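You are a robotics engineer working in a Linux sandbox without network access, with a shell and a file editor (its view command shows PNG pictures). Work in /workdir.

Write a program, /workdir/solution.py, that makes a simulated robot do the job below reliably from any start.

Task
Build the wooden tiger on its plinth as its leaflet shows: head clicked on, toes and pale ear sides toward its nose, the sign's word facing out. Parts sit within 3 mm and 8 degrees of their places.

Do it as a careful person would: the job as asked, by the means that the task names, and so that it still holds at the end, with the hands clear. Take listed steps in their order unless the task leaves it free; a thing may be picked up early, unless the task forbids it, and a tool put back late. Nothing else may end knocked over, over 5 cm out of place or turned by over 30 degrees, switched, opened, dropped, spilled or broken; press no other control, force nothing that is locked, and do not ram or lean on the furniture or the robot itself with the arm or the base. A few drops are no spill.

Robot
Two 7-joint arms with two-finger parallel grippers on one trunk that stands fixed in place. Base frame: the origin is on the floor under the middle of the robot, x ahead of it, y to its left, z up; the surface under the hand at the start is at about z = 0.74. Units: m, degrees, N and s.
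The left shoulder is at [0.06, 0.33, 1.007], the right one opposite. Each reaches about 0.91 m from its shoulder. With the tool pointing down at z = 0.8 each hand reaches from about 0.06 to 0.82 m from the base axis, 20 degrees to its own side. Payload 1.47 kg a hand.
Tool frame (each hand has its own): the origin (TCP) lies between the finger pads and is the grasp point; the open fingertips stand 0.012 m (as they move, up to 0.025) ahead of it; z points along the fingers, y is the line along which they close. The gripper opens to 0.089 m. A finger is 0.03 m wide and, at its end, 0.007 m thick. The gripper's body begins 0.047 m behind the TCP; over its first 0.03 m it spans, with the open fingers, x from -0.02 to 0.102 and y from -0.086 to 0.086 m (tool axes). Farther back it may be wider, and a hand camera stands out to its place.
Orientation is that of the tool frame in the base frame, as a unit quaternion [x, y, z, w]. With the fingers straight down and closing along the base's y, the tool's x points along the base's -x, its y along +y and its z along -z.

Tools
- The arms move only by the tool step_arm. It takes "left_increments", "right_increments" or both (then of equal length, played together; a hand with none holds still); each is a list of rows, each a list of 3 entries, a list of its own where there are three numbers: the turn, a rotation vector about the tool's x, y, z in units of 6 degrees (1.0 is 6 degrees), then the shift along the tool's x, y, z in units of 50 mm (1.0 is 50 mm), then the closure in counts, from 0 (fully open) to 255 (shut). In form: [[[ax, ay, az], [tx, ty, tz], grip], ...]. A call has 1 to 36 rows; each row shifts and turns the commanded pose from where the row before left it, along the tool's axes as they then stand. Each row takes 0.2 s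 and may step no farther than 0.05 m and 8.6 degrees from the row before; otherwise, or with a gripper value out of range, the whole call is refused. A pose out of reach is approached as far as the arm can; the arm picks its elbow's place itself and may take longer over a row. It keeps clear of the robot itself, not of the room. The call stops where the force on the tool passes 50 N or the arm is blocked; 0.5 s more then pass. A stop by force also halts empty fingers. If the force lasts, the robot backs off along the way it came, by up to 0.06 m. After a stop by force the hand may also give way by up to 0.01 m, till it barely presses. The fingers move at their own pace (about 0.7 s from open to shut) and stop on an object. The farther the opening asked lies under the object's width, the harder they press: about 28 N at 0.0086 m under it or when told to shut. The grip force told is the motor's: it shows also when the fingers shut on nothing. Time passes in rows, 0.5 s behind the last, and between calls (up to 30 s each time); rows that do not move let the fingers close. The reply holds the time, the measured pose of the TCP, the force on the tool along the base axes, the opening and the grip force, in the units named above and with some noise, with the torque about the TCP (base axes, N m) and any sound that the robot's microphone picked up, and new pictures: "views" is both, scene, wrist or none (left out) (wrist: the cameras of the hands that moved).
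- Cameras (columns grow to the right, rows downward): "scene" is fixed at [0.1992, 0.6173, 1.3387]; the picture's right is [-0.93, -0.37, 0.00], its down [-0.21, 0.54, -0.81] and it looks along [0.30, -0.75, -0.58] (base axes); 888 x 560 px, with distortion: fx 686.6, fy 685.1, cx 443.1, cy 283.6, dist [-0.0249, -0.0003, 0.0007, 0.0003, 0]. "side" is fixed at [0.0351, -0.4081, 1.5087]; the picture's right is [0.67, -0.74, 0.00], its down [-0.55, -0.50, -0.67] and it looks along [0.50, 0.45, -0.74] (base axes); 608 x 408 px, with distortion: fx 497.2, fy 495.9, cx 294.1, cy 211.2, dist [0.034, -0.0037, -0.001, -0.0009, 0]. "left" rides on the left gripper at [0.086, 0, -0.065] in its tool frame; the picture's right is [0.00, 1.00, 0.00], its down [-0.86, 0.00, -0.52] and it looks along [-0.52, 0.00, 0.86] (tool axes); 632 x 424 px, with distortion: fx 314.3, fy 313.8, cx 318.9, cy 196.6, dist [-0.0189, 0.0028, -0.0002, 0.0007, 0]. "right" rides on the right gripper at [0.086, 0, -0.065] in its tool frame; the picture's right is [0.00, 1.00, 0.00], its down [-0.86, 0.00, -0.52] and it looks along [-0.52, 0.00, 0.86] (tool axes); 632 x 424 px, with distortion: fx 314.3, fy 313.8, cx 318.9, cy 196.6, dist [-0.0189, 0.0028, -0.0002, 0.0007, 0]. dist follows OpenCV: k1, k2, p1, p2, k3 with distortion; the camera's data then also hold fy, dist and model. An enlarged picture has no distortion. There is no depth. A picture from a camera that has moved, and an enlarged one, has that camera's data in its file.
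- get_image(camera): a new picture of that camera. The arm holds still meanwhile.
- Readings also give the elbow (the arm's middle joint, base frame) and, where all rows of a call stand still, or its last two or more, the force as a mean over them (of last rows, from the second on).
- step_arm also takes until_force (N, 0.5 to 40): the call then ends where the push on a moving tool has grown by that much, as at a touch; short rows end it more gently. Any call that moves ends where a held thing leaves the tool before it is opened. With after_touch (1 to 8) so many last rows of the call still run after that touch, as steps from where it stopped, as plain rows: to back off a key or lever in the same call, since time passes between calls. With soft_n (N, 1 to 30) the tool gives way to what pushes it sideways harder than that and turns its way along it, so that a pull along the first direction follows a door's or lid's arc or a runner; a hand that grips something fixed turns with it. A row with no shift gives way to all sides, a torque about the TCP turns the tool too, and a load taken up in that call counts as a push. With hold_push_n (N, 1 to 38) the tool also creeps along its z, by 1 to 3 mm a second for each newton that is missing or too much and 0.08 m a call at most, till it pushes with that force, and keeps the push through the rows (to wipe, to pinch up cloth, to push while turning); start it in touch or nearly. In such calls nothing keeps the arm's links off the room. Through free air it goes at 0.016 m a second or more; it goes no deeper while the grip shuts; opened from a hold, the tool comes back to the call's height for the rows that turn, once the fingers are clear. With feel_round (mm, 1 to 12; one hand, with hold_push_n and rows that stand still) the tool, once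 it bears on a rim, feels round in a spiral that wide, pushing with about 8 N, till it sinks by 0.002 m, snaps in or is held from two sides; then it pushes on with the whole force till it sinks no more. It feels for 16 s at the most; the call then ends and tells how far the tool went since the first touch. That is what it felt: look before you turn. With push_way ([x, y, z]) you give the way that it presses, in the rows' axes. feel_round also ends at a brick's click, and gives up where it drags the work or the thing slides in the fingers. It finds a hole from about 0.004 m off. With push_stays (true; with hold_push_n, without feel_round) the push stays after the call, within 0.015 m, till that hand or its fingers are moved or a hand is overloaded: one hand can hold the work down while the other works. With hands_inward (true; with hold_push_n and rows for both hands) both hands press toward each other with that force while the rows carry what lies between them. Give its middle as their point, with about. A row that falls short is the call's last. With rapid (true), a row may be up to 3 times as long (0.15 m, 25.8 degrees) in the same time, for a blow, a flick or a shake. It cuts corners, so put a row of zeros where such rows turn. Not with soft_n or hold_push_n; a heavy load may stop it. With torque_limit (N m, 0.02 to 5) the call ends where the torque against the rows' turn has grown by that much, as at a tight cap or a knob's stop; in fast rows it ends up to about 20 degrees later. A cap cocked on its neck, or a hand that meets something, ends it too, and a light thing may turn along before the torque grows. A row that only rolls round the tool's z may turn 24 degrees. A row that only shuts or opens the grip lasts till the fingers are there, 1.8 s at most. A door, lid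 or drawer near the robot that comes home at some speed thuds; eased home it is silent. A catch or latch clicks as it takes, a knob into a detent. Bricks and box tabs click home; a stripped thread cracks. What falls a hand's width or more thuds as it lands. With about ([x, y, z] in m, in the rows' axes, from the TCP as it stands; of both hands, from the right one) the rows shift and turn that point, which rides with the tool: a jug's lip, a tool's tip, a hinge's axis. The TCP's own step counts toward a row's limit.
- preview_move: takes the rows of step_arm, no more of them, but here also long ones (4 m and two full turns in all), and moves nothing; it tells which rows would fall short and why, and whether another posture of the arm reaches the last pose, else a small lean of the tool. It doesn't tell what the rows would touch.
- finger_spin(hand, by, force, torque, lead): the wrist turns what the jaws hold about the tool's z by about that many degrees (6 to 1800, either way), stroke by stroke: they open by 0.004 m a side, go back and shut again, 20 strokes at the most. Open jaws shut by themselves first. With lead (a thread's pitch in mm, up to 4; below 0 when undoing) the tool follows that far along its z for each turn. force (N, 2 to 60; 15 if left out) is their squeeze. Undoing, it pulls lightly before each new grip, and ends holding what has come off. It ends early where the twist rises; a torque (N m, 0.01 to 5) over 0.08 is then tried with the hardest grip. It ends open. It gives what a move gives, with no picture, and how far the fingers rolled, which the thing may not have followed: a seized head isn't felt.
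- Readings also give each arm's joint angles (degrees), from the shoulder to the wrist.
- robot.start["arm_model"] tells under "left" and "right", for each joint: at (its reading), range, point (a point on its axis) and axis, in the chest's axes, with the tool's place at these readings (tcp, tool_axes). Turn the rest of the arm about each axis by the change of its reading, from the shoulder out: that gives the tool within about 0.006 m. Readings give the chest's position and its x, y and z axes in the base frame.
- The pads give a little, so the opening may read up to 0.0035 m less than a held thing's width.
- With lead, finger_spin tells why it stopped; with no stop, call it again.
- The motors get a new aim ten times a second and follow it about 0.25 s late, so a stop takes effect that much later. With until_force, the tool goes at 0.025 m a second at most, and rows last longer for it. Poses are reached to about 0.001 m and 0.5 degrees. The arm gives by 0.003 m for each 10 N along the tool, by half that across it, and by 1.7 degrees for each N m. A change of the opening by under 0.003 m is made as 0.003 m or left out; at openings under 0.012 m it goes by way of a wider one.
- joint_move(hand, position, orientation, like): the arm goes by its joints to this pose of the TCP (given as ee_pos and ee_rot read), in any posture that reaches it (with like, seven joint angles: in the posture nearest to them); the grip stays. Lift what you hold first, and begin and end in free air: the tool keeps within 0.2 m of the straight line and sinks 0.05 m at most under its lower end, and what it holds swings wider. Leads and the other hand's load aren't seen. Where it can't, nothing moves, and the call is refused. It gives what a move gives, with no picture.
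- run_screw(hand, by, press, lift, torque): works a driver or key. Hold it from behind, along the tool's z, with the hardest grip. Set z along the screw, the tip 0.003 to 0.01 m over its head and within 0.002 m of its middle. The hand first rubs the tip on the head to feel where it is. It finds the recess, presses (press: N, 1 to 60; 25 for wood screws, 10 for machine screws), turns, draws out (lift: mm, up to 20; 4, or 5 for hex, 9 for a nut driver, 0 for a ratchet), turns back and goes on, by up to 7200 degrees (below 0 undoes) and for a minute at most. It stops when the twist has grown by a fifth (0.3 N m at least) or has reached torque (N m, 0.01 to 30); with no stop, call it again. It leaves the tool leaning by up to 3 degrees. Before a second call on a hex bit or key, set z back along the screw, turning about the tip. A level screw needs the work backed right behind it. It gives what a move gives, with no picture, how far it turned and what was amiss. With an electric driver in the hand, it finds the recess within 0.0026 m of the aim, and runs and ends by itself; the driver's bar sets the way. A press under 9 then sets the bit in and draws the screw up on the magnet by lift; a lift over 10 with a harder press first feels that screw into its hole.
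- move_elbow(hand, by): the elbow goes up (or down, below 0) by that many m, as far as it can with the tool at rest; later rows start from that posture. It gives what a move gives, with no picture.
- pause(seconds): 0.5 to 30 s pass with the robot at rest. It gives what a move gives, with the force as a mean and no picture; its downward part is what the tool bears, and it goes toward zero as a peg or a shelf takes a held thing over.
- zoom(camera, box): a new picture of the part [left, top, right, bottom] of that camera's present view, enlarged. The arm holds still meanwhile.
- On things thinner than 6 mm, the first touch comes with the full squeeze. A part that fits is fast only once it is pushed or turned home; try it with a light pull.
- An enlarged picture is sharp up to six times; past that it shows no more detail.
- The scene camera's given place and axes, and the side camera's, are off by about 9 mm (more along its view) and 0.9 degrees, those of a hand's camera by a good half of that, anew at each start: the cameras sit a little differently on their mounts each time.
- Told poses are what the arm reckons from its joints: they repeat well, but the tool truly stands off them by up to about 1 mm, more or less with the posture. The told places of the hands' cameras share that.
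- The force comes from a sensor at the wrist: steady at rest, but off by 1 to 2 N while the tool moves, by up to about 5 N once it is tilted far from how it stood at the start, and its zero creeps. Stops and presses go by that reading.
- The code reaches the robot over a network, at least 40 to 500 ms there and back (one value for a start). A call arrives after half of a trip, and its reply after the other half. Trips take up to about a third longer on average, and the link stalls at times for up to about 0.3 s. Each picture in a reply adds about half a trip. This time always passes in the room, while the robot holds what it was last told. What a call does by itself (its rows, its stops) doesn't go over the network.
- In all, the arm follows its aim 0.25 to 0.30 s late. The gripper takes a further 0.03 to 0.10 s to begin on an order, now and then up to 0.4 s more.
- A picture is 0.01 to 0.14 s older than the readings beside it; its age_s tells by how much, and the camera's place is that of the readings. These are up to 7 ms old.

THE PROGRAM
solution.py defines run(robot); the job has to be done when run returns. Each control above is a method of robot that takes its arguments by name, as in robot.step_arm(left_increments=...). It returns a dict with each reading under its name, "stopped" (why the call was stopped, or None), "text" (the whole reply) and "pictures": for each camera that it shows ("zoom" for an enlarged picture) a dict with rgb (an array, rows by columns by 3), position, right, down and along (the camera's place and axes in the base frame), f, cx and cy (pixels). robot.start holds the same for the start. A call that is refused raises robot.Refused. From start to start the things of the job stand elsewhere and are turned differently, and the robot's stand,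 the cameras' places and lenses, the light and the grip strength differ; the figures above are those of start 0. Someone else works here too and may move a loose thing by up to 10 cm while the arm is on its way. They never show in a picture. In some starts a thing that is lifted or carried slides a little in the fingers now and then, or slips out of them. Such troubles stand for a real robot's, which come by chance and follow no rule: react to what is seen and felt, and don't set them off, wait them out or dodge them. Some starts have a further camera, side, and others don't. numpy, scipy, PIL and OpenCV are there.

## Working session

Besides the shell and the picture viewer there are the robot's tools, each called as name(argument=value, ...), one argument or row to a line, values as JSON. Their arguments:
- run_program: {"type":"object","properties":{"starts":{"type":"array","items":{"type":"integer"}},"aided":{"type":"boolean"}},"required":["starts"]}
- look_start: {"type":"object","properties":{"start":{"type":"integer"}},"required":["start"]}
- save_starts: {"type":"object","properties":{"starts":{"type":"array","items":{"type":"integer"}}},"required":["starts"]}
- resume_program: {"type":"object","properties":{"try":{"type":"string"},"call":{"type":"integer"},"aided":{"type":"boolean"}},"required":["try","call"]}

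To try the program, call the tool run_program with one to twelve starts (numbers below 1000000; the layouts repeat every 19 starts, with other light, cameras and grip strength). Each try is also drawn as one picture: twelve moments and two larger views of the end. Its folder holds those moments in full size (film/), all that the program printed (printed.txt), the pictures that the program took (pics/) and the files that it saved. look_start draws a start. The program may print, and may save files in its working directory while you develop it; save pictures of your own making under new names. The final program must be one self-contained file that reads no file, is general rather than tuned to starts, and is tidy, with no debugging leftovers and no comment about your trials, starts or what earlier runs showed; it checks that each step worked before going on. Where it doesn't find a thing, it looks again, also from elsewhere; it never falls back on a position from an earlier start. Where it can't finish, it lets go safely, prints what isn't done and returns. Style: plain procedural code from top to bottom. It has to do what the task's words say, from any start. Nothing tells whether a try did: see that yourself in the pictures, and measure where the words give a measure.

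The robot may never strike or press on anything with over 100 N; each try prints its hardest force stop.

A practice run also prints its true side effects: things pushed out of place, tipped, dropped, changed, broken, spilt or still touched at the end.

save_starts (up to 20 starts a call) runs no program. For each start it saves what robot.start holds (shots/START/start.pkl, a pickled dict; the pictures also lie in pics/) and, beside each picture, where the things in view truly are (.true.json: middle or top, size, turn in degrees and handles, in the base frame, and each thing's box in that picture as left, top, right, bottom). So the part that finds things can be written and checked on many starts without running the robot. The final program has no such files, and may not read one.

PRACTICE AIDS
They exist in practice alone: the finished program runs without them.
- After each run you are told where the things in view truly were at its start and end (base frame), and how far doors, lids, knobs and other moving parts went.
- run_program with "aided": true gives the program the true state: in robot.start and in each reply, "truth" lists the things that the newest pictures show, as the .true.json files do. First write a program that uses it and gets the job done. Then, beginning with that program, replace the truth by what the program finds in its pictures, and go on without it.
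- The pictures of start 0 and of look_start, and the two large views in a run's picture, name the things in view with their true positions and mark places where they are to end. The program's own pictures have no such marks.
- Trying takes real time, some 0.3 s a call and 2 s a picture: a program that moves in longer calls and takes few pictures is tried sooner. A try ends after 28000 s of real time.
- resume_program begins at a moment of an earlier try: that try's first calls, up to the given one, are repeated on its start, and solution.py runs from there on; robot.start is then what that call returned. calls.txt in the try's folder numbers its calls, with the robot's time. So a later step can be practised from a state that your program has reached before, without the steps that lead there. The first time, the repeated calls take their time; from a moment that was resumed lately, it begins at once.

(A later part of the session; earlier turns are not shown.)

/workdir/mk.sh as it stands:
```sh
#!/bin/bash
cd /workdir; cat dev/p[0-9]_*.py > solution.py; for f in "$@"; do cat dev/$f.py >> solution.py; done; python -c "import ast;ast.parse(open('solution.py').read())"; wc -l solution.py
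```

```bash
cd /workdir; cat dev/p6_search.py dev/p7_plan.py
```

```text
# ---------------------------------------------------------------- finding a part that has fallen

BINS = 12  # directions into which edges are sorted


@functools.cache
def silhouettes(kind):
    """A part's edges as seen from all sides: its axes, places (m) and normals as complex numbers, and length."""
    view = {"hand": "left", "tool": inverse(state["camera"]["left"]), "f": 60 / size_of(kind),
            "centre": np.full(2, 500), "size": np.full(2, 1000)}
    found = []
    for k in range(200):
        R = turn(X * np.arccos(0.995 - k / 100)) @ about(Z, 137.5 * k)
        T = pose(SIGHT * Z - R @ bounds(kind).mean(0), R)
        places, normals, _ = outline_samples(view, SHAPES[kind], T, [], np.inf)
        some = np.linspace(0, len(places) - 1, 64).astype(int)
        found.append((R, (places[:, :2] @ (1, 1j) * SIGHT / places[:, 2])[some], (normals @ (1, 1j))[some], len(places)))
    return found


def edge_maps(view, frame, cell, half, known):
    """For each direction, how near each cell of a plane lies to a picture's edge that no known part explains."""
    steps = np.arange(-3 * half, 3 * half + 1) * cell / 3
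    pixels = project(view, apply(frame, grid(steps, steps, [0])[:, [1, 0, 2]]))[0].reshape(len(steps), -1, 2)
    drawn = np.zeros(view["size"][::-1], np.uint8)
    for solids, T in known:
        placed = [(body, U) for others, U in known if others is not solids for body in others]
        places = outline_samples(view, solids, T, placed, np.inf)[0]
        for pixel, depth in zip(*project(view, places)):
            cv2.circle(drawn, pixel.round().astype(int).tolist(), int(0.001 * view["f"] / depth) + 1, 1, -1)
    new = in_picture(view, pixels, 3) & (cv2.remap(drawn, pixels.astype(np.float32), None, cv2.INTER_NEAREST) == 0)
    colour = cv2.GaussianBlur(cv2.remap(view["smooth"], pixels.astype(np.float32), None, cv2.INTER_LINEAR), (0, 0), 0.8)
    slopes = cv2.Sobel(colour, -1, 1, 0) + 1j * cv2.Sobel(colour, -1, 0, 1)
    double = (slopes ** 2).sum(2)
    strength = new * np.clip((np.sqrt(np.abs(double) / (colour.sum(2) + 30)) - 0.7) / 1.5, 0, 1)
    maps = []
    for k in range(BINS):
        aligned = np.clip((np.cos(np.angle(double) - 2 * np.pi * k / BINS) - 0.6) / 0.3, 0, 1)
        spread = cv2.dilate((strength * aligned).astype(np.float32), cv2.getStructuringElement(cv2.MORPH_ELLIPSE, (9, 9)))
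        maps.append(cv2.GaussianBlur(spread, (0, 0), 2)[::3, ::3])
    return (np.array(maps) * 255).astype(np.uint8)


def rough_poses(kind, view, centre, radius, count=60):
    """Poses, turned in any way and within radius of a point, at which a part's edges match a picture's."""
    origin = camera_of(view)[:3, 3]
    frame = pose(centre, Rotation.align_vectors([centre - origin, camera_of(view)[:3, 0]], [Z, X], [np.inf, 1])[0].as_matrix())
    cell = max(size_of(kind) / 60, 0.0008)
    own, span = int(0.55 * size_of(kind) / cell), int(radius / cell)
    known = [(SHAPES[part["kind"]], part["pose"]) for part in located() if shown(view, part["kind"], part["pose"]) > 0]
    maps = edge_maps(view, frame, cell, own + span, known + [(finger_shape(view["opening"]), view["tool"])])
    windows = np.lib.stride_tricks.sliding_window_view(maps, (2 * span + 1, 2 * span + 1), (1, 2))
    found = []
    for (R, places, normals, length), roll in itertools.product(silhouettes(kind), np.radians(range(0, 360, 9))):
        cells = places * np.exp(1j * roll) / cell + own * (1 + 1j)
        bins = np.round((np.angle(normals) + roll) / np.pi * BINS).astype(int) % BINS
        scores = windows[bins, cells.imag.round().astype(int), cells.real.round().astype(int)].sum(0, np.uint16)
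        row, column = np.unravel_index(scores.argmax(), scores.shape)
        found.append(((scores.max() / 255 / len(bins) - 0.35) * np.sqrt(length), row - span, column - span, R, roll))
    poses = []
    for _, row, column, R, roll in sorted(found, key=lambda match: -match[0]):
        middle = apply(frame, (column * cell, row * cell, 0))
        axes = turn(np.cross(frame[:3, 2], unit(middle - origin))) @ frame[:3, :3] @ turn(roll * Z) @ R
        T = pose(middle - axes @ bounds(kind).mean(0), axes)
        if all(np.greater(apart(T, U, bounds(kind).mean(0)), (0.006, 20)).any() for U in poses):
            poses.append(T)
        if len(poses) == count:
            break
    return poses


def free_fit(kind, T, views, reach):
    """Fit a part that may lie in any way. Gives its pose, the pictures' support and the length of its edges.

    Each picture is judged after a small fit of its own, as they disagree by the arm's error.
    """
    solids, others = SHAPES[kind], neighbours(kind, T)
    sightings = [(view, np.eye(4), hand_in(view) + others) for view in views]
    T = fit(solids, sightings, T, prior(2 * reach, 12), reach)
    own = [fit(solids, [sighting], T, prior(0.001, 0.5), 0.001) if len(views) > 1 else T for sighting in sightings]
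    shares, lengths = np.transpose([support(view, solids, U, hidden) for (view, _, hidden), U in zip(sightings, own)])
    scales = [project(view, middle_of(kind, T))[1] / view["f"] / 0.0003 for view in views]
    points = apply(T, SKINS[kind][:200])
    sunk = points[:, 2] < state["table"] - 0.002
    for body, place in others:
        sunk |= distance_to([body], apply(inverse(place), points)) < -0.002
    return T, shares.mean() - min(0.1, 2 * sunk.mean()), lengths @ np.sqrt(scales)


def guess_poses(kind, view, centre, radius):
    """The poses near a point that suit one picture best, each also nearer to the camera and farther from it."""
    reach = max(0.003, size_of(kind) / 25)
    fits = [free_fit(kind, T, [view], reach) for T in rough_poses(kind, view, centre, radius) if not taken_up(kind, T)]
    return [shifted(T, unit(sight_line(view, middle_of(kind, T))) * depth)
            for T, _, _ in sorted(fits, key=merit, reverse=True)[:10] for depth in (-0.008, 0, 0.008)]


def best_free_fit(kind, guesses, views):
    """The best fit that comes of some guessed poses, or of their twins."""
    for reach, kept, turns in ((0.004, 3, twins(kind)), (0.003, 4, [np.eye(4)]), (0.0015, 0, [])):
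        fits = sorted((free_fit(kind, T, views, reach) for T in guesses), key=merit, reverse=True)
        guesses = [T @ twin for T, _, _ in fits[:kept] for twin in turns]
    return fits[0]


def rests(kind, T):
    """Whether a part at this pose lies on the table or on a known part, and not in one."""
    gap = outline_of(kind, T)[:, 2].min() - state["table"]
    return gap > -0.004 and clearance(SHAPES[kind], T, obstacles()) < 0.005 and not taken_up(kind, T)


def search_round(centre, radius):
    """Look for the missing parts, lying in any way, within a radius of a point. Tells whether one was there."""
    kinds = sorted({part["kind"] for part in missing()} - set(BASES), key=size_of, reverse=True)
    first = kinds and look_at("ruff", pose(centre), radius=radius + size_of(kinds[0]) / 2)
    found = []
    for kind in kinds if first else ():
        guesses = guess_poses(kind, first, np.r_[centre[:2], max(centre[2], state["table"] + size_of(kind) / 5)], radius)
        if guesses and (fitted := best_free_fit(kind, guesses, [first]))[1] > 0.55:
            found.append((kind, fitted, guesses))
    for kind, (T, share, _), guesses in sorted(found, key=lambda item: -merit(item[1])):
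        second = look_at(kind, T, radius=size_of(kind) / 2 + 0.01, unlike=first)
        if second:
            guesses += [T] + guess_poses(kind, second, middle_of(kind, T), 0.015)
            T, share, _ = best_free_fit(kind, guesses, [first, second])
        if share > (0.62 if second else 0.85) and rests(kind, T):
            set_pose(missing([kind])[0], T)
            return True
    return False


def strange_volume(views):
    """For each cell over the table or on the tiger, how well the pictures agree on something unknown there."""
    axes = [np.arange(low, high, CELL) for low, high in AREA.T] + [state["table"] + np.arange(CELL / 2, 0.21, CELL)]
    points, shape = grid(*axes), [len(axis) for axis in axes]
    near = points[:, 2] < state["table"] + 0.05
    for part in located():
        low, high = bounds(part["kind"]) + [[-0.025], [0.025]]
        local = apply(inverse(part["pose"]), points)
        near |= ((local > low) & (local < high)).all(1)
    known = [(body, part["pose"]) for part in located() for body in SHAPES[part["kind"]]]
    votes, count, volume = 0, 0, np.zeros(len(points), np.float32)
    for view in views:
        masks = colour_masks(view)
        usual = masks["plain"].copy()
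        for colour in {body["colour"] for body, _ in known} - {"pocket"}:
            expected = masks[colour] if colour in ("green", "wood", "orange") else True
            usual |= expected & covering(view, [pair for pair in known if pair[0]["colour"] == colour], 2)
        rows, columns, seen = pixels_of(view, points[near])
        votes, count = votes + (seen & ~usual[rows, columns]), count + seen
    volume[near] = (votes / np.maximum(count, 2)) ** 2
    return ndimage.gaussian_filter(volume.reshape(shape), 1.0)


def new_things(views):
    """The (centre, radius) of each thing that has turned up since the first survey, the clearest first."""
    volume = strange_volume(views) - ndimage.maximum_filter(state["background"], 3)
    beyond = cKDTree(state["bare"][:, :2]).query(grid(*[np.arange(*span, CELL) for span in AREA.T]))[0] > 0.09
    volume[beyond.reshape(volume.shape[:2])] = 0
    labels, count = ndimage.label(volume > 0.2)
    things = []
    for label in range(1, count + 1):
        cells = np.argwhere(labels == label)
        weights = volume[tuple(cells.T)] ** 2
        middle = weights @ cells / weights.sum()
        radius = min(0.015 + CELL * np.linalg.norm(cells - middle, axis=1).max(), 0.07)
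        things.append((weights.max(), np.r_[AREA[0], state["table"] + CELL / 2] + middle * CELL, radius))
    return [thing[1:] for thing in sorted(things, key=lambda thing: -thing[0])]


def find_fallen(views):
    """Find missing parts where something new shows, or else on the stand or the plinth, against which they may not."""
    places = new_things(views)[:len(missing()) + 3]
    places += [(apply(part["pose"], (x, 0, 0.022)), 0.06) for part in located()[::-1] if part["kind"] in BASES
               for x in (-0.045, 0.045)]
    for centre, radius in places:
        while search_round(centre, radius):
            pass


# ---------------------------------------------------------------- choosing grasps

# Where the pads may pinch a part: the middle (mm), the lines along which they may close,
# the width there (mm) and a cost for being second choice.
ROUND = [about(Z, angle) @ X for angle in range(0, 180, 15)]
PINCHES = {
    "front leg": [((6, 0, 52), ROUND, 21.6, 0), ((6, 0, 22), ROUND, 19.4, 2), ((0, 0, 8), [Y], 24, 1.5)],
    "hind leg": [((6, 0, 49), ROUND, 28, 0), ((0, 0, 8), [Y], 24, 1.5), ((0, 0, 8), [X], 36, 1.5)],
    "body": [((x, 0, z), [Y], 56, abs(x) / 25 + (z < 30)) for x in (-24, -12, 0, 12, 24) for z in (15, 35)]
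            + [((x, y, 26), [Z], 52, abs(x) / 25) for x in (0, 24, 40) for y in (-10, 10)],
    "ruff": [((0, 0, 7.4), ROUND, 48.8, 0)] + [(14 * about(Z, angle) @ X + (0, 0, 7.4), [Z], 14.8, 1) for angle in range(0, 360, 30)],
    "head": [((0, 0, z), [Y], 56, cost) for z, cost in ((29, 0), (36, 0.5), (12, 1))]
            + [((6, y, 23), [Z], 46, 0.5) for y in (-12, 12)] + [((0, y, 33), [X], 50, 1.5) for y in (-12, 0, 12)],
    "ear": [((0, 0, 27), [X], 7.8, 0), ((0, 0, 22.6), [Y], 22.6, 1), ((0, 0, 5), [Y], 10, 1), ((0, 0, 17), [Z], 33.9, 1.5)],
    "tail": [((0, 0, 15), [X], 15.9, 0), ((2.2, 0, 34.5), [about(Y, 13) @ X], 15.6, 1), ((17, 0, 69), [Y], 12, 0),
             ((20, 0, 81), [X], 12, 1.5), ((0, 0, 15), [Y], 15.9, 1)],
    "sign": [((0, 0, 27), [X], 70, 0), ((0, 0, 17), [X], 70, 1)] + [((x, 0, 24), [Y], 6, 0.5) for x in (-20, 0, 20)]
            + [((x, 0, 17), [Z], 34, 0.5) for x in (-20, 0, 20)],
}
STAND_OFF = 0.075  # how far from a grasp the hand stops to look


@functools.cache
def grasps(kind):
    """The ways to pinch a part, each with the tool's pose in the part's frame, the width, the opening and a cost."""
    found, downs = [], np.array([-T[2, :3] for T in rest_poses(kind)])
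    depths = (13, 8, 4.5, 1.6) if kind in ("ear", "sign") else (13, 8, 4.5)
    for pinch, (centre, lines, width, cost) in enumerate(PINCHES[kind]):
        for line, flip, angle in itertools.product(lines, (1, -1), range(0, 360, 15)):
            along = about(line, angle) @ unit(np.cross(line, X if line[2] > 0.9 else Z))
            axes = np.c_[np.cross(flip * line, along), flip * line, along]
            down = downs[(downs @ along).argmax()]
            if down @ along > 0.97:
                axes = turn(np.cross(along, down)) @ axes
            for depth, side, spread in itertools.product(depths, (0, -8, 8), (14, 7)):
                origin = np.array(centre) / 1000 + axes @ (side / 1000, 0, depth / 1000 - fingertip(width / 1000))
                found.append({"tool": pose(origin, axes), "pinch": pinch, "width": width / 1000,
                              "opening": min((width + spread) / 1000, OPEN),
                              "cost": cost + (13 - depth) / 22 + (depth < 2) + abs(side) / 16 + (14 - spread) / 7})
    return found


def fits(kind, grasp):
    """Whether the hand closes on a part only where it is meant to."""
    if "fits" not in grasp:
        points = apply(inverse(grasp["tool"]), SKINS[kind])
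        grasp["fits"] = (distance_to(finger_shape(grasp["width"]), points).min() > -0.0006
                         and distance_to(PALM, points).min() > 0.006)
    return grasp["fits"]


def slant(grasp, T):
    return lean(-T[:3, :3] @ grasp["tool"][:3, 2])


def crowding(kind, grasp, T, way, points):
    """Cost of how near the hand comes to things at a grasp and on its way out; infinite if it is too near."""
    if not fits(kind, grasp):
        return np.inf
    G, own = T @ grasp["tool"], apply(T, SKINS[kind])
    fingers, palm = clearance(finger_shape(grasp["width"]), G, points, 0.01), 0.03
    if fingers < 0.0012:
        return np.inf
    points = np.r_[points, own]
    for back in (0, 0.012, 0.035, STAND_OFF):
        fingers = min(fingers, clearance(finger_shape(grasp["opening"]), shifted(G, way * back), points, 0.01))
        palm = min(palm, clearance(PALM, shifted(G, way * back), points, 0.03))
        if fingers < 0.0012 or palm < 0.004:
            return np.inf
    return 3 * max(0, 1 - fingers / 0.005) ** 2 + 4 * (1 - palm / 0.03) ** 2


def strain(hand, G, way, points):
    """Cost of the arm's posture at a tool pose and backed off from it; infinite if it is out of reach."""
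    angles = posture(hand, G)
    if angles is None or posture(hand, shifted(G, way * (STAND_OFF + 0.03)), angles) is None:
        return np.inf
    room = arm_clearance(hand, angles, points)
    cramped = max(0, angles[3] - 155) / 20 + max(0, 70 - angles[3]) / 30 + max(0, abs(angles[6]) - 150) / 20
    return np.inf if room < 0.005 else max(0, 1 - room / 0.04) + cramped + abs(angles[2]) / 60


def cheapest(options, further, count=1):
    """The best of some (cost, option) pairs once a further cost, which is slow to work out, is added."""
    best = []
    for cost, option in sorted(options, key=lambda pair: pair[0]):
        if len(best) == count and cost >= best[-1][0]:
            break
        cost += further(option)
        if cost < np.inf:
            best = sorted(best + [(cost, option)], key=lambda pair: pair[0])[:count]
    return best


def station(kind, T, without):
    """A function that gives the cost of a hand's grasp on a part that rests at T."""
    points, T = obstacles(without), shifted(T, max(0, state["table"] - outline_of(kind, T)[:, 2].min()) * Z)
    near = points[np.linalg.norm(points - middle_of(kind, T), axis=1) < 0.3]
    far, known = thinned(points, 0.02), {}

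    def cost(hand, grasp):
        if id(grasp) not in known:
            known[id(grasp)] = crowding(kind, grasp, T, Z, near)
        return known[id(grasp)] + (known[id(grasp)] < np.inf and strain(hand, T @ grasp["tool"], Z, far))
    return cost


def upright_grasps(kind, T, hands):
    """(cost, (hand, grasp)) pairs for the grasps that come from above on a part at T."""
    return [(grasp["cost"] + (angle / 25) ** 1.5 + 0.1 * (T[1, 3] * outward(hand) < 0), (hand, grasp))
            for grasp in grasps(kind) if (angle := slant(grasp, T)) < 48 for hand in hands]


def varied_grasps(kind, T, hand, cost):
    """The few best (cost, (hand, grasp)) pairs for each place at which a part at T can be pinched."""
    options = upright_grasps(kind, T, [hand])
    groups = [[pair for pair in options if pair[1][1]["pinch"] == pinch] for pinch in range(len(PINCHES[kind]))]
    count = max(8, 70 // len(groups))
    return [pair for group in groups for pair in cheapest(group, lambda option: cost(*option), count)]


def passing_cost(kind, given, taken):
    """Cost of two hands holding a part at once, of the one coming and of the other going."""
    aloft, cost = pose(Z), 0.0
    for moving, staying in ((taken, given), (given, taken)):
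        if "skin" not in staying:
            staying["skin"] = apply(aloft @ staying["tool"], skin(finger_shape(staying["width"]) + PALM, 0.004))
        cost += crowding(kind, moving, aloft, -moving["tool"][:3, 2], staying["skin"])
        if cost == np.inf:
            break
    return cost


def meeting(kind, giver, given, taken):
    """The best (cost, pose) at which a part can pass from one hand to the other, or None."""
    first, second = given["tool"][:3], taken["tool"][:3]
    across = unit(first[:, 2] - second[:, 2])
    along = first[:, 2] + second[:, 2] - 0.1 * (first[:, 0] + second[:, 0])
    along = unit(along - across * (along @ across) + 1e-6 * np.cross(across, first[:, 1] + first[:, 0]))
    level = np.c_[-Z, -outward(giver) * Y, np.cross(Z, outward(giver) * Y)] @ np.c_[along, across, np.cross(along, across)].T
    points, options = thinned(obstacles(), 0.012), []
    for x, y, z, yaw, tilt in grid((0.36, 0.46), (-0.12, 0, 0.12), (0.1, 0.17, 0.27), (-25, 0, 25), (-70, -35, 0, 30)):
        R = about(Z, yaw) @ about(Y, tilt) @ level
        T = pose((x, y, state["table"] + z) - R @ bounds(kind).mean(0), R)
        options.append((abs(y) * 2 + z * 3 + abs(yaw) / 80 + abs(tilt) / 100, T))

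    def further(T):
        cost, balls = 0.0, []
        for hand, grasp in ((giver, given), (other(giver), taken)):
            G = T @ grasp["tool"]
            solids = PALM + finger_shape(grasp["opening"])
            if min(clearance(solids, shifted(G, -back * G[:3, 2]), points) for back in (0, STAND_OFF)) < 0.035:
                return np.inf
            cost += strain(hand, G, -G[:3, 2], points)
            if cost == np.inf:
                return cost
            balls.append(arm_balls(hand, posture(hand, G)))
        return cost if cKDTree(balls[0]).query(balls[1])[0].min() > 0.16 else np.inf
    return next(iter(cheapest(options, further)), None)


def plan_passing(kind, givers, goal):
    """The best way to bring a part to its goal by way of the other hand, from (cost, (hand, grasp)) pairs.

    Gives the cost, the giving hand, its grasp, the other hand's grasp and the pose where they meet, or None.
    """
    at_goal, options = station(kind, goal, None), []
    for hand in {hand for _, (hand, _) in givers}:
        takers = varied_grasps(kind, goal, other(hand), at_goal)
        options += [(cost + more, (hand, given, taken)) for cost, (giver, given) in givers for more, (_, taken) in takers
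                    if giver == hand and given["tool"][:3, 2] @ taken["tool"][:3, 2] < 0.4]
    plans = []
    for cost, (hand, given, taken) in cheapest(options, lambda option: passing_cost(kind, *option[1:]), 4):
        place = meeting(kind, hand, given, taken)
        if place:
            plans.append((cost + place[0], hand, given, taken, place[1]))
    return min(plans, key=lambda plan: plan[0], default=None)


def plan_transfer(part, goal):
    """The cost, the hand and the grasp with which a part is best taken up for its goal, or None.

    It goes there directly or by way of the other hand. Failing that, or with no goal, it is only moved.
    """
    kind, T = part["kind"], part["pose"]
    at_rest, plans = station(kind, T, part), []
    if goal is not None:
        at_goal = station(kind, goal, part)
        direct = [(cost + (slant(grasp, goal) / 25) ** 1.5, (hand, grasp))
                  for cost, (hand, grasp) in upright_grasps(kind, T, HANDS)
                  if slant(grasp, T) < 40 and slant(grasp, goal) < 48]
        best = cheapest(direct, lambda option: (cost := at_goal(*option)) + (cost < np.inf and at_rest(*option)))
        plans = [(cost, *option) for cost, option in best]
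    if not plans or plans[0][0] > 9:
        givers = [pair for hand in HANDS for pair in varied_grasps(kind, T, hand, at_rest)]
        plans += [(cost + 14, *option) for cost, option in givers]
        passing = goal is not None and plan_passing(kind, givers, goal)
        if passing:
            plans.append((passing[0] + 4, *passing[1:3]))
    return min(plans, key=lambda plan: plan[0], default=None)


def plan_setting_down(hand, grasp, kind):
    """A pose on a free piece of the table at which a held part can be left, or None."""
    points, reach = obstacles(), size_of(kind) / 2
    spots = state["bare"][::3]
    room = cKDTree(points[:, :2]).query(spots[:, :2])[0] - reach
    costs = 60 * np.maximum(0, 0.06 - room) + 3 * np.linalg.norm(spots[:, :2] - (0.45, 0.15 * outward(hand)), axis=1)
    as_held = pose(axes=Rotation.align_vectors([-Z], [grasp["tool"][:3, 2]])[0].as_matrix())
    as_held = shifted(as_held, -apply(as_held, corners(SHAPES[kind]))[:, 2].min() * Z)
    options = [(costs[k] + (slant(grasp, rest) / 25) ** 1.5 + 4 * (rest is as_held), pose(spots[k], about(Z, yaw)) @ rest)
               for rest in rest_poses(kind) + [as_held] if slant(grasp, rest) < 50
               for k in np.argsort(costs)[:60] if room[k] > 0.01 for yaw in range(0, 360, 45)]
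    solids, points = PALM + finger_shape(grasp["opening"]), thinned(points)

    def further(T):
        room = min(clearance(solids, shifted(T @ grasp["tool"], lift * Z), points) for lift in (0.012, STAND_OFF))
        return np.inf if room < 0.008 else strain(hand, T @ grasp["tool"], Z, points)
    return next((T for _, T in cheapest(options, further)), None)
```

```bash
cd /workdir; cat dev/p8_build.py; cat dev/log.py dev/slip.py
```

```text
# ---------------------------------------------------------------- handling

def look_in_hand(hand, reach):
    """Measure how the held part sits in the fingers, where it may have slid or swung.

    Tells whether it is as the picture shows, as far as other parts let it be seen.
    """
    load = state["load"][hand]
    kind, T = load["part"]["kind"], tool(hand) @ load["held"]
    view = snap(hand, np.r_[outline_of(kind, T), outline_of(kind, shifted(T, -reach * Z))])
    others, down = fingers_in(view) + neighbours(kind, T), -view["tool"][2, :3] * (1, 0, 1)
    if support(view, SHAPES[kind], T, others)[1] < 0.3 * support(view, SHAPES[kind], T, fingers_in(view))[1]:
        return True
    stiffness, pads = prior((0.003, 0.0005, 0.003), (1.5, 5, 4)), (fingertip(load["width"]) - 0.006) * Z

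    def fitted(drop, angle):
        start = nudged(load["held"], np.r_[drop * down, np.radians(angle) * Y], pads)
        held = fit(SHAPES[kind], [(view, view["tool"], others)], start, stiffness, reach)
        return held, support(view, SHAPES[kind], view["tool"] @ held, others)[0]
    held, share = first_good(fitted(drop, angle) for angle in (0, -15, 15, -35, 35) for drop in (0, 0.008))
    if share > 0.55:
        load["held"] = held
    return share > 0.55


def take(hand, part, grasp, way, others=()):
    """Close the fingers on a part, coming at it against the direction way and steering by pictures."""
    kind, views = part["kind"], []
    set_fingers(hand, grasp["opening"])
    outside = shifted(part["pose"] @ grasp["tool"], way * STAND_OFF)
    travel(hand, outside)
    try:
        for reach, least in ((0.006, GOOD_FIT), (0.002, 0.45)):
            views.append(snap(hand, outline_of(kind, part["pose"])))
            part["pose"] = measure(part, views, reach, least, sink=0.004 if others else 0.0015, others=others)
            G = part["pose"] @ grasp["tool"]
            G = shifted(G, max(0, 0.0015 - clearance(finger_shape(grasp["width"]), G, np.zeros((0, 3)))) * Z)
            if len(views) == 1:
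                outside = shifted(G, way * STAND_OFF)
                slide(hand, shifted(G, way * 0.045))
            if apart(tool(hand), G)[0] > 0.0008:
                slide(hand, G, 0.005, touch=True, until_force=7)
            if apart(tool(hand), G)[0] > 0.003:
                raise Mishap(f"the fingers met something on their way to the {kind}")
        held = inverse(tool(hand)) @ part["pose"]
        gap = set_fingers(hand, 0)
        if not -0.0055 < gap - grasp["width"] < 0.003:
            raise Mishap(f"the fingers did not close on the {kind} as they should")
    except Mishap:
        grasp["cost"] += 1
        set_fingers(hand, grasp["opening"])
        slide(hand, outside, 0.02)
        raise
    held = shifted(held, -(held @ grasp["tool"])[1, 3] * Y)
    state["load"][hand] = {"part": part, "held": held, "width": gap, "opening": grasp["opening"], "misses": 0}
    part["pose"] = None


def let_go(hand, way):
    """Open the fingers and back off along a direction."""
    load, state["load"][hand] = state["load"][hand], None
    set_fingers(hand, load["opening"])
    slide(hand, shifted(tool(hand), way * STAND_OFF), 0.02)


def lower_and_let_go(hand):
    """Leave the held part on whatever lies under it."""
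    slide(hand, shifted(tool(hand), (state["table"] - tool(hand)[2, 3]) * Z), 0.005, touch=True, until_force=4)
    let_go(hand, Z)


def present_grasp(hand):
    load = state["load"][hand]
    return {"tool": inverse(load["held"]), "width": load["width"], "opening": load["opening"], "fits": True}


def set_aside(hand):
    """Put the held part down on a free piece of the table."""
    load = state["load"][hand]
    part = load["part"]
    T = plan_setting_down(hand, present_grasp(hand), part["kind"])
    if T is None:
        raise Mishap(f"there is no free place for the {part['kind']}")
    park(other(hand))
    travel(hand, shifted(T, 0.04 * Z) @ inverse(load["held"]))
    look_in_hand(hand, 0.005)
    slide(hand, shifted(T, 0.025 * Z) @ inverse(load["held"]), 0.01)
    slide(hand, shifted(T, -0.01 * Z) @ inverse(load["held"]), 0.0015, touch=True, until_force=4)
    part["pose"] = T
    let_go(hand, Z)
    part["pose"] = measure(part, [snap(hand, outline_of(part["kind"], T))], 0.006)


def pass_over(giver, goal):
    """Pass the held part to the other hand, in a grasp that suits its goal. Tells whether there was a way to."""
    taker, load = other(giver), state["load"][giver]
    part = load["part"]
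    for _ in range(3):
        plan = plan_passing(part["kind"], [(0, (giver, present_grasp(giver)))], goal)
        if plan is None:
            return False
        *_, grasp, T = plan
        planned = load["held"]
        park(taker)
        travel(giver, T @ inverse(planned))
        if not look_in_hand(giver, 0.005):
            return False
        if passing_cost(part["kind"], present_grasp(giver), grasp) < np.inf and apart(planned, load["held"])[1] < 10:
            break
    part["pose"] = tool(giver) @ load["held"]
    try:
        take(taker, part, grasp, -(part["pose"] @ grasp["tool"])[:3, 2],
             [(body, tool(giver)) for body in PALM + finger_shape(load["width"])])
    finally:
        part["pose"] = None
    let_go(giver, -tool(giver)[:3, 2])
    return True


# ---------------------------------------------------------------- building

# Where to tap for a hole, in two rounds: at its measured place and close round it, then farther out.
TAPS = (np.r_[[0 * Z], ring(0.0008, 0)[[0, 12, 4, 16, 8, 20]]], np.r_[[0 * Z], ring(0.0015, 0)[1::2]])


def goal_of(step):
    _, host, place, _ = STEPS[step]
    return part_called(host)["pose"] @ pose(np.array(place) / 1000)


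def built(step):
    return next((part for part in state["parts"] if part["step"] == step), None)


def in_place(step, T):
    """Whether a part is in its place, allowing for the error of a single look. A head that is not clicked on stands proud."""
    middle = bounds(STEPS[step][0]).mean(0)
    off = apply(T, middle) - apply(goal_of(step), middle)
    angle = lean(T[:3, 2]) if step == RUFF else apart(T, goal_of(step))[1]
    return np.linalg.norm(off[:2]) < 0.0045 and abs(off[2]) < 0.003 and angle < 7


def suits(hand, step):
    """Whether a hand can put its part in place as it holds it now."""
    grasp, goal = present_grasp(hand), goal_of(step)
    return slant(grasp, goal) < 52 and station(STEPS[step][0], goal, None)(hand, grasp) < np.inf


def sighting_place(hand, G, host):
    """A tool pose near G from which the held part hides little of the part that is to take it."""
    kind, points = host["kind"], thinned(obstacles())
    others, near = neighbours(kind, host["pose"], host), posture(hand, G)
    options = []
    for shift in grid((-0.12, -0.08, -0.04, 0, 0.04), (-0.12, -0.06, 0, 0.06, 0.12), (0.01, 0.04, 0.07)):
        spot = shifted(G, about(Z, heading(G[:3, 0])) @ shift)
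        seen = shown(planned_view(hand, spot), kind, host["pose"], others)
        options.append((2 * np.linalg.norm(shift) - np.sqrt(seen), spot))

    def further(spot):
        angles = posture(hand, spot, near)
        return np.inf if angles is None else 60 * max(0, 0.02 - swing_clearance(hand, angles, angles, points))
    return next((spot for _, spot in cheapest(options, further)), G)


def settle(hand, T):
    """Move the held part to a pose, and on till its foot stands truly there."""
    held = state["load"][hand]["held"]
    for _ in range(4):
        slide(hand, T @ inverse(held), 0.003)
        if np.linalg.norm(((tool(hand) @ held) - T)[:2, 3]) < 0.00025:
            break


def press(hand, force):
    """Push straight down up to a force, which the arm meets with about a millimetre of give for each newton."""
    return slide(hand, shifted(tool(hand), -(0.001 * force + 0.002) * Z), 0.001, touch=True, until_force=force)


def push_home(hand, step, taps):
    """Lower the held part into its place, tapping round for it where it lands on the rim. Tells whether it went in."""
    goal, held, depth = goal_of(step), state["load"][hand]["held"], STEPS[step][3] / 1000
    height, inside = depth, depth - (0.0017 if step == HEAD else 0.0035)
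    for offset in taps:
        aim = goal @ pose(offset)
        settle(hand, shifted(aim, (max(height, depth) + 0.002) * Z))
        slide(hand, shifted(aim, -0.003 * Z) @ inverse(held), 0.0007, touch=True, until_force=4)
        height = (tool(hand) @ held - goal)[2, 3]
        if height < inside:
            if height > 0.001 and step != HEAD:
                press(hand, 8)
            return step == HEAD or (tool(hand) @ held - goal)[2, 3] < 0.003
    return False


def click_head(hand, force):
    """Press the head on with the shut fingertips, since it would slide in a grip. Tells whether it clicked."""
    head = part_called("head")
    across = head["pose"][:3, :3] @ X * np.sign(tool(hand)[:3, 0] @ head["pose"][:3, 0])
    top = apply(head["pose"], (0, 0, bounds("head")[1, 2] + fingertip(0)))
    G = pose(top, downward(heading(across)))
    travel(hand, shifted(G, 0.05 * Z))
    set_fingers(hand, 0)
    slide(hand, shifted(G, 0.006 * Z), 0.01)
    slide(hand, shifted(G, -0.006 * Z), 0.001, touch=True, until_force=4)
    replies = [press(hand, force), slide(hand, shifted(G, 0.06 * Z), 0.01)]
    set_fingers(hand, OPEN)
    return any("snap" in str(reply.get("heard")) for reply in replies)


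def mount(hand, step):
    """Put the held part in its place, and see that it sits there."""
    kind, host_kind, _, depth = STEPS[step]
    load, host, views = state["load"][hand], part_called(host_kind), []
    part = load["part"]

    def over(height):
        return shifted(goal_of(step), (depth / 1000 + height) * Z) @ inverse(load["held"])
    park(other(hand))
    travel(hand, sighting_place(hand, over(0.02), host))
    for reach in (0.006, 0.003):
        if not look_in_hand(hand, reach) or not suits(hand, step):
            load["misses"] += 1
            return
        views.insert(0, snap(hand, outline_of(host_kind, host["pose"])))
        set_pose(host, measure(host, views, reach, tilt=0.5))
        if len(views) == 1:
            travel(hand, over(0.012))
    if not push_home(hand, step, TAPS[load["misses"] % 2]):
        load["misses"] += 1
        slide(hand, over(0.02), 0.005)
        return
    if step == HEAD:
        press(hand, 11)
    part["pose"], clicked = goal_of(step), False
    let_go(hand, Z)
    for force in (26, 38) if step == HEAD else ():
        if not clicked:
            part["pose"] = measure(part, [snap(hand, outline_of(kind, part["pose"]))], 0.008, sink=0.008)
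            clicked = click_head(hand, force)
            part["pose"] = goal_of(step)
    part["pose"] = measure(part, [snap(hand, outline_of(kind, part["pose"]))], 0.004, sink=0.003)
    if not clicked and not in_place(step, part["pose"]):
        raise Mishap(f"the {kind} does not sit in its place")
    part["step"] = step
    set_pose(part, part["pose"])


def loose():
    return [part for part in located() if part["step"] is None and part["kind"] not in BASES]


def litter():
    """The loose parts that have fallen onto the plinth, the topmost first."""
    plinth, found = part_called("plinth")["pose"], []
    for part in loose() if plinth is not None else ():
        local = apply(inverse(plinth) @ part["pose"], SKINS[part["kind"]])
        if (np.abs(local[:, :2]) < bounds("plinth")[1, :2]).all(1).any():
            found.append(part)
    return sorted(found, key=lambda part: -middle_of(part["kind"], part["pose"])[2])


def blocked(step):
    """Whether a fallen part lies where a step's part has to go."""
    return any(clearance(SHAPES[STEPS[step][0]], shifted(goal_of(step), lift * Z), outline) < 0.004
               for outline in [apply(part["pose"], SKINS[part["kind"]]) for part in litter()] for lift in (0, 0.03))


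def fetch(step):
    """Pick up the part for a step, but first whatever has fallen onto the plinth."""
    kind = None if step is None else STEPS[step][0]
    for parts in [[part] for part in litter()] + [[part for part in loose() if part["kind"] == kind]]:
        plans = [(plan, part) for part in parts
                 if (plan := plan_transfer(part, goal_of(step) if part["kind"] == kind else None))]
        if plans:
            (_, hand, grasp), part = min(plans, key=lambda pair: pair[0][0])
            park(other(hand))
            take(hand, part, grasp, Z)
            slide(hand, shifted(tool(hand), 0.03 * Z), 0.01)
            return
    raise Mishap(f"there is no way to take up the {kind or 'fallen part'}")


def holder():
    return next((hand for hand in HANDS if state["load"][hand]), None)


def advance(step):
    """Do the next thing that a step needs, or with no step, clear the plinth."""
    hand = holder()
    load = state["load"].get(hand)
    if load is None:
        fetch(step)
    elif step is None or load["part"]["kind"] != STEPS[step][0] or load["misses"] > 3 or blocked(step):
        set_aside(hand)
    elif suits(hand, step):
        mount(hand, step)
    elif not (look_in_hand(hand, 0.005) and pass_over(hand, goal_of(step))):
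        set_aside(hand)


def confirm(part):
    """Look whether a part is still where it was and faces the same way. Forget its place if it has gone."""
    kind = part["kind"]
    view = None if part["pose"] is None else look_at(kind, part["pose"], part)
    if view is not None:
        near = measure(part, [view], 0.005, 0, sink=0.002)
        fits = [refit(kind, near @ twin, [view], 0.002, part, 0.002) for twin in twins(kind)]
        T, share, _ = max(fits, key=lambda fitted: merit(fitted) * (1.15 if fitted is fits[0] else 1))
        if share < GOOD_FIT or part["step"] is not None and not sits(part["step"], T):
            part["step"] = None
        set_pose(part, T if share >= GOOD_FIT else None)


def sits(step, T):
    """Whether a part is on the tiger, as far as a look from afar can tell."""
    distance, angle = apart(T, built(step)["pose"], bounds(STEPS[step][0]).mean(0))
    return distance < 0.007 and (step == RUFF or angle < 9)


def inspect():
    """Look over the tiger, but for the parts that later ones hold down."""
    for step in reversed(range(len(STEPS))):
        if built(step) and not (step in LEGS and built(BODY) or step in (BODY, RUFF) and built(HEAD)):
            confirm(built(step))


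def adopt():
    """Count the loose parts that are found sitting in their places as put on."""
    for step, (kind, host, *_) in enumerate(STEPS):
        if not built(step) and not missing(["plinth"]) and (host == "plinth" or part_called(host)["step"] is not None):
            for part in located():
                if part["kind"] == kind and part["step"] is None and in_place(step, part["pose"]):
                    part["step"] = step
                    set_pose(part, part["pose"])


def find_base(base, volumes):
    """Find the plinth or the stand. If it shows nowhere, it is still in its place, under something that fell."""
    last = base["pose"]
    confirm(base)
    find_standing([[base["kind"]]], volumes)
    if base["pose"] is None:
        set_pose(base, last)


def take_stock():
    """Find out where every part is, and look again from elsewhere for those that are missing."""
    for hand in HANDS:
        if tool(hand)[2, 3] < 1.0:
            slide(hand, raised(tool(hand), 1.0))
    for variant in range(3):
        views = survey(variant)
        state["calibrated"] = state["calibrated"] or set_up_cameras(views)
        if not state["calibrated"]:
            continue
        map_clutter(views)
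        volumes = colour_volumes(views)
        for kind in BASES:
            find_base(part_called(kind), volumes)
        if variant == 0:
            for part in loose():
                confirm(part)
            inspect()
        find_in_stand()
        if "background" in state and missing():
            find_fallen(views)
        find_standing(SEARCH_ORDER, volumes)
        map_clutter(views)
        if "background" not in state:
            state["background"] = strange_volume(views)
        if not missing():
            break
    adopt()


def next_step():
    """The first step that is still to do and has its part at hand, or None. The head and all under it come first."""
    for step, (kind, *_) in enumerate(STEPS):
        if not built(step):
            loose = [part for part in state["parts"] if part["kind"] == kind and part["step"] is None]
            if len(loose) > len(missing([kind])) and not missing(["plinth"]):
                return step
            if step <= HEAD:
                break
    return None


def begin(robot):
    start = robot.start
    state.update(
        robot=robot, readings=dict(start), table=0.74, clutter=np.zeros((0, 3)), calibrated=False, mishaps=0,
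        chest=pose(start["chest position"], np.transpose(start["chest axes"])),
        arm={hand: {key: np.array(value, float) for key, value in start["arm_model"][hand].items()} for hand in HANDS},
        camera=dict.fromkeys(HANDS, CAMERA), offset=dict.fromkeys(HANDS, np.eye(4)), opening=dict.fromkeys(HANDS, OPEN),
        counts=dict.fromkeys(HANDS, 0), load=dict.fromkeys(HANDS),
        parts=[{"kind": kind, "pose": None, "step": None} for kind in ["plinth", "stand"] + [step[0] for step in STEPS]])
    state["lens"] = {hand: make_view(hand, start["pictures"][hand]) for hand in HANDS}


def finish():
    """Put down what the hands still hold, take them clear and say what is not done."""
    for hand, action in itertools.product(HANDS, (set_aside, lower_and_let_go, park)):
        try:
            if state["load"][hand] or action is park:
                action(hand)
        except Mishap as what:
            print(f"At the end, {what}.")
    undone = [STEPS[step][0] for step in range(len(STEPS)) if not built(step)]
    print(f"Not put on: {', '.join(undone)}." if undone else "The tiger is built.")


def run(robot):
    begin(robot)
    unsure = True
    for _ in range(90):
        try:
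            if unsure:
                take_stock()
                unsure = False
            if next_step() is None and not litter() and not holder():
                break
            advance(next_step())
            if next_step() is None and not holder():
                inspect()
                unsure = bool(missing())
        except Mishap as what:
            print(f"Taking stock, since {what}.")
            unsure, state["mishaps"] = True, state["mishaps"] + 1
            if state["mishaps"] > 8:
                break
    finish()


# ======== practice logging only
import pickle, time, copy, traceback
LOG = dict(events=[], views=[], lines=[], calls=0, t0=time.time())
def note(*a):
    LOG["lines"].append("[%d %.0fs] " % (LOG["calls"], state["readings"]["time"]) + " ".join(str(x) for x in a))
def f1(v, n=1): return "(" + " ".join("%.*f" % (n, x) for x in np.ravel(v)) + ")"
def dd(A, B, kind=None):
    m = bounds(kind).mean(0) if kind else np.zeros(3)
    return f1((apply(B, m) - apply(A, m)) * 1e3) + f1(np.degrees(turn_vector(B[:3, :3] @ A[:3, :3].T)))
def frozen():
    return copy.deepcopy({k: v for k, v in state.items() if k not in ("robot", "readings", "lens", "clutter", "bare", "background")})
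def wrapped(name):
    def deco(w):
        orig = globals()[name]
        globals()[name] = lambda *a, **k: w(orig, *a, **k)
    return deco
@wrapped("call")
def _(o, name, **k):
    try: r = o(name, **k)
    except Exception as e: note("REFUSED", name, k if name != "step_arm" else "", [f1(reading(h, "joint angles"), 0) for h in HANDS], e); raise
    LOG["calls"] += 1
    if r.get("truth"): LOG["truth"] = r["truth"]
    if name == "step_arm":
        h = "left" if "left_increments" in k else "right"
        opt = {a[:7]: b for a, b in k.items() if "incr" not in a and a != "push_way"}
        if opt and opt != {"until_f": 7} or r["stopped"] or r.get("heard"):
            extra = [l for l in r["text"].split("\n") if not l.startswith(("time", "left", "right", "chest", "stopped in"))]
            note("   ", h[0], opt, "rel", f1((tool(h)[:3, 3] - LOG.get("home", 0)) * 1e3), "F", f1(reading(h, "ft_force")), f1(reading(h, "torque"), 2), "gap", r[h + "_finger_gap"], "TOUCH" if "as much as was asked" in (r["stopped"] or "") else (r["stopped"] or "")[17:120], extra or "")
    elif r.get("stopped") or r.get("heard"): note("STOP", name, r["stopped"], r.get("heard"), [f1(tool(h)[:3, 3] * 1e3, 0) for h in HANDS])
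    return r
@wrapped("make_view")
def _(o, hand, picture):
    v = o(hand, picture); v["n"] = len(LOG["views"])
    LOG["views"].append(dict(hand=hand, pic=dict(picture, rgb=cv2.imencode(".png", picture["rgb"])[1]), state=frozen(), readings={k: v for k, v in state["readings"].items() if k.startswith(("left", "right", "time"))}, call=LOG["calls"], view=v, truth=LOG.get("truth")))
    return v
@wrapped("refit")
def _(o, kind, T, views, reach, *a, **k):
    r = o(kind, T, views, reach, *a, **k)
    LOG["events"].append(("refit", kind, T, [v["n"] for v in views], reach, r))
    if not LOG.get("quiet"): note("  refit", kind, [v["n"] for v in views], dd(T, r[0], kind), "%.2f %d" % r[1:])
    return r
@wrapped("identify")
def _(o, guesses):
    n, before = len(LOG["events"]), len(missing()); LOG["quiet"] = True
    try: o(guesses)
    finally: LOG["quiet"] = False
    E = LOG["events"][n:]
    if E:
        best = max(E[-2:], key=lambda e: (e[5][1] - .45) * e[5][2]); rivals = [e for e in E if e[1] != best[1] or apart(e[5][0], best[5][0])[1] > 15 and best[1] != "ruff"]
        rv = max(rivals, key=lambda e: (e[5][1] - .45) * e[5][2]) if rivals else None
        note("identify", best[1], best[3], len(E) - 1, f1(middle_of(best[1], best[5][0]) * 1e3, 0), "yaw %.0f" % heading(best[5][0][:3, 0]), "%.2f %d" % best[5][1:], "rival %s %.2f %d" % (rv[1], *rv[5][1:]) if rv else "", "OK" if len(missing()) < before else "rejected")
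@wrapped("search_round")
def _(o, centre, radius):
    n = len(LOG["views"]); before = [p for p in missing()]; LOG["best"] = []; r = o(centre, radius)
    got = [p for p in before if p["pose"] is not None]
    if len(LOG["views"]) > n: note("search", f1(centre * 1e3, 0), "r %.0f" % (radius * 1e3), list(range(n, len(LOG["views"]))), r, LOG["best"], [(p["kind"], f1(middle_of(p["kind"], p["pose"]) * 1e3, 0), f1(p["pose"][2, :3], 2)) for p in got])
    return r
@wrapped("best_free_fit")
def _(o, kind, guesses, views):
    R = o(kind, guesses, views)
    for r in [R]:
        LOG["best"].append("%s %.2f" % (kind, r[1]))
        for v in views: LOG["events"].append(("refit", kind, r[0], [v["n"]], 0, (r[0], r[1] + .0001 * len(views), 0)))
    return R
@wrapped("measure")
def _(o, part, views, *a, **k):
    if LOG.get("quiet"): return o(part, views, *a, **k)
    n = len(LOG["events"]); LOG["quiet"] = True; T = part["pose"]
    try: return o(part, views, *a, **k)
    finally:
        LOG["quiet"] = False; E = LOG["events"][n:]; b = max(E, key=lambda e: e[5][1] + .04 * (e is E[0]))
        note("  measure", part["kind"], b[3], dd(T, b[5][0], part["kind"]), "%.2f %d" % b[5][1:], "x%d" % len(E) if len(E) > 1 else "")
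@wrapped("confirm")
def _(o, part):
    n = len(LOG["events"]); LOG["quiet"] = True; T, step = part["pose"], part["step"]
    try: return o(part)
    finally:
        LOG["quiet"] = False; E = LOG["events"][n:]
        if E: note("  confirm", part["kind"], step, E[0][3], "GONE" if part["pose"] is None else dd(T, part["pose"], part["kind"]), " ".join("%.2f/%d" % e[5][1:] for e in E[-len(twins(part["kind"])):][:4]), "UNBUILT" if step != part["step"] else "")
        elif T is not None: note("  confirm", part["kind"], "NO VIEW")
@wrapped("set_up_cameras")
def _(o, views):
    LOG["quiet"] = True; r = o(views); LOG["quiet"] = False
    note("cameras", r, "table %.1f" % (state["table"] * 1e3)); return r
@wrapped("first_good")
def _(o, fits):
    r = o(fits); LOG["support"] = r[1]; return r
@wrapped("look_in_hand")
def _(o, hand, *a):
    L = state["load"][hand]; A = L["held"]; LOG["support"] = -1
    try: return o(hand, *a)
    finally: note("  in hand", [len(LOG["views"]) - 1], dd(A, L["held"], L["part"]["kind"]), "%.2f" % LOG["support"])
@wrapped("take")
def _(o, hand, part, grasp, *a):
    note("take", hand, part["kind"], f1(grasp["tool"][:3, 3] * 1e3, 0), "slant %.0f" % slant(grasp, part["pose"]), "cost %.1f" % grasp["cost"])
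    o(hand, part, grasp, *a); note("  gap %.1f of %.1f" % (state["opening"][hand] * 1e3, grasp["width"] * 1e3))
@wrapped("push_home")
def _(o, hand, step, *a):
    home = goal_of(step) @ inverse(state["load"][hand]["held"]); note("push", STEPS[step][0], "home", f1(home[:3, 3] * 1e3)); LOG["home"] = home[:3, 3]
    r = o(hand, step, *a); note("  pushed", STEPS[step][0], dd(home, tool(hand))); return r
@wrapped("mount")
def _(o, hand, step):
    o(hand, step); G = goal_of(step); p = built(step)
    if p: note("MOUNTED", step, STEPS[step][0], dd(np.eye(4), inverse(G) @ p["pose"], p["kind"]))
@wrapped("set_aside")
def _(o, hand): note("SET ASIDE", hand); o(hand)
@wrapped("pass_over")
def _(o, hand, goal): note("PASS", hand); r = o(hand, goal); note("  passed", r); return r
@wrapped("plan_transfer")
def _(o, part, goal):
    t = time.process_time(); r = o(part, goal); note("  plan", part["kind"], r and "%.1f" % r[0], "cpu %.0f" % (time.process_time() - t)); return r
@wrapped("find_way")
def _(o, hand, goal):
    r = o(hand, goal)
    if r[0] < 0.015: note("  tight way", hand, "%.0f" % (r[0] * 1e3))
    return r
_print = print
def print(*a):
    note("PRINT", *a); _print("[%d]" % LOG["calls"], *[str(x)[:110] for x in a])
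@wrapped("run")
def _(o, robot):
    try: o(robot)
    except Exception: note(traceback.format_exc()); _print(traceback.format_exc()[-400:])
    finally:
        for v in LOG["views"]: v["tool"] = v.pop("view")["tool"]
        open("log.txt", "w").write("\n".join(LOG["lines"]) + "\n")
        pickle.dump(dict(readings={k: v for k, v in state["readings"].items() if k.startswith(("left", "right", "time"))}, views=LOG["views"], events=LOG["events"], state=dict(frozen(), clutter=state["clutter"], bare=state.get("bare"), background=state.get("background")), start={k: v for k, v in robot.start.items() if k != "pictures"}), open("log.pkl", "wb"))
        _print("built", sum(p["step"] is not None for p in state["parts"]), "calls", LOG["calls"], "cpu %.0f" % time.process_time())


# ======== practice only: let chosen parts fall on their way
SLIP = {}
@wrapped("begin")
def _(o, robot):
    o(robot); rng = np.random.default_rng(int(robot.start["pictures"]["left"]["rgb"].sum()) % 100000)
    SLIP.update(rng=rng, steps=set(rng.choice([0, 1, 2, 3, 4, 5, 6, 7, 8, 9, 10, 7, 10, 9], 4).tolist())); note("WILL DROP", SLIP["steps"])
@wrapped("swing")
def _(o, hand, goal, angles, *a):
    if state["load"][hand] and next_step() in SLIP["steps"]:
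        SLIP["steps"].remove(next_step()); f = SLIP["rng"].choice([0, .1, .4, .7, 1])
        now = reading(hand, "joint angles"); mid = now + f * (angles - now)
        if f: o(hand, chain(hand, mid)[2] @ state["offset"][hand], mid)
        load = state["load"][hand]; state["load"][hand] = None
        note("DROP", load["part"]["kind"], f, f1(middle_of(load["part"]["kind"], tool(hand) @ load["held"]) * 1e3, 0))
        set_fingers(hand, load["opening"]); set_fingers(hand, 0)
        raise Mishap("the %s was dropped" % load["part"]["kind"])
    o(hand, goal, angles, *a)
```

```bash
cd /workdir; cp -r dev keep/dev_ctx4; ./mk.sh log slip
```

```text
2231 solution.py
```

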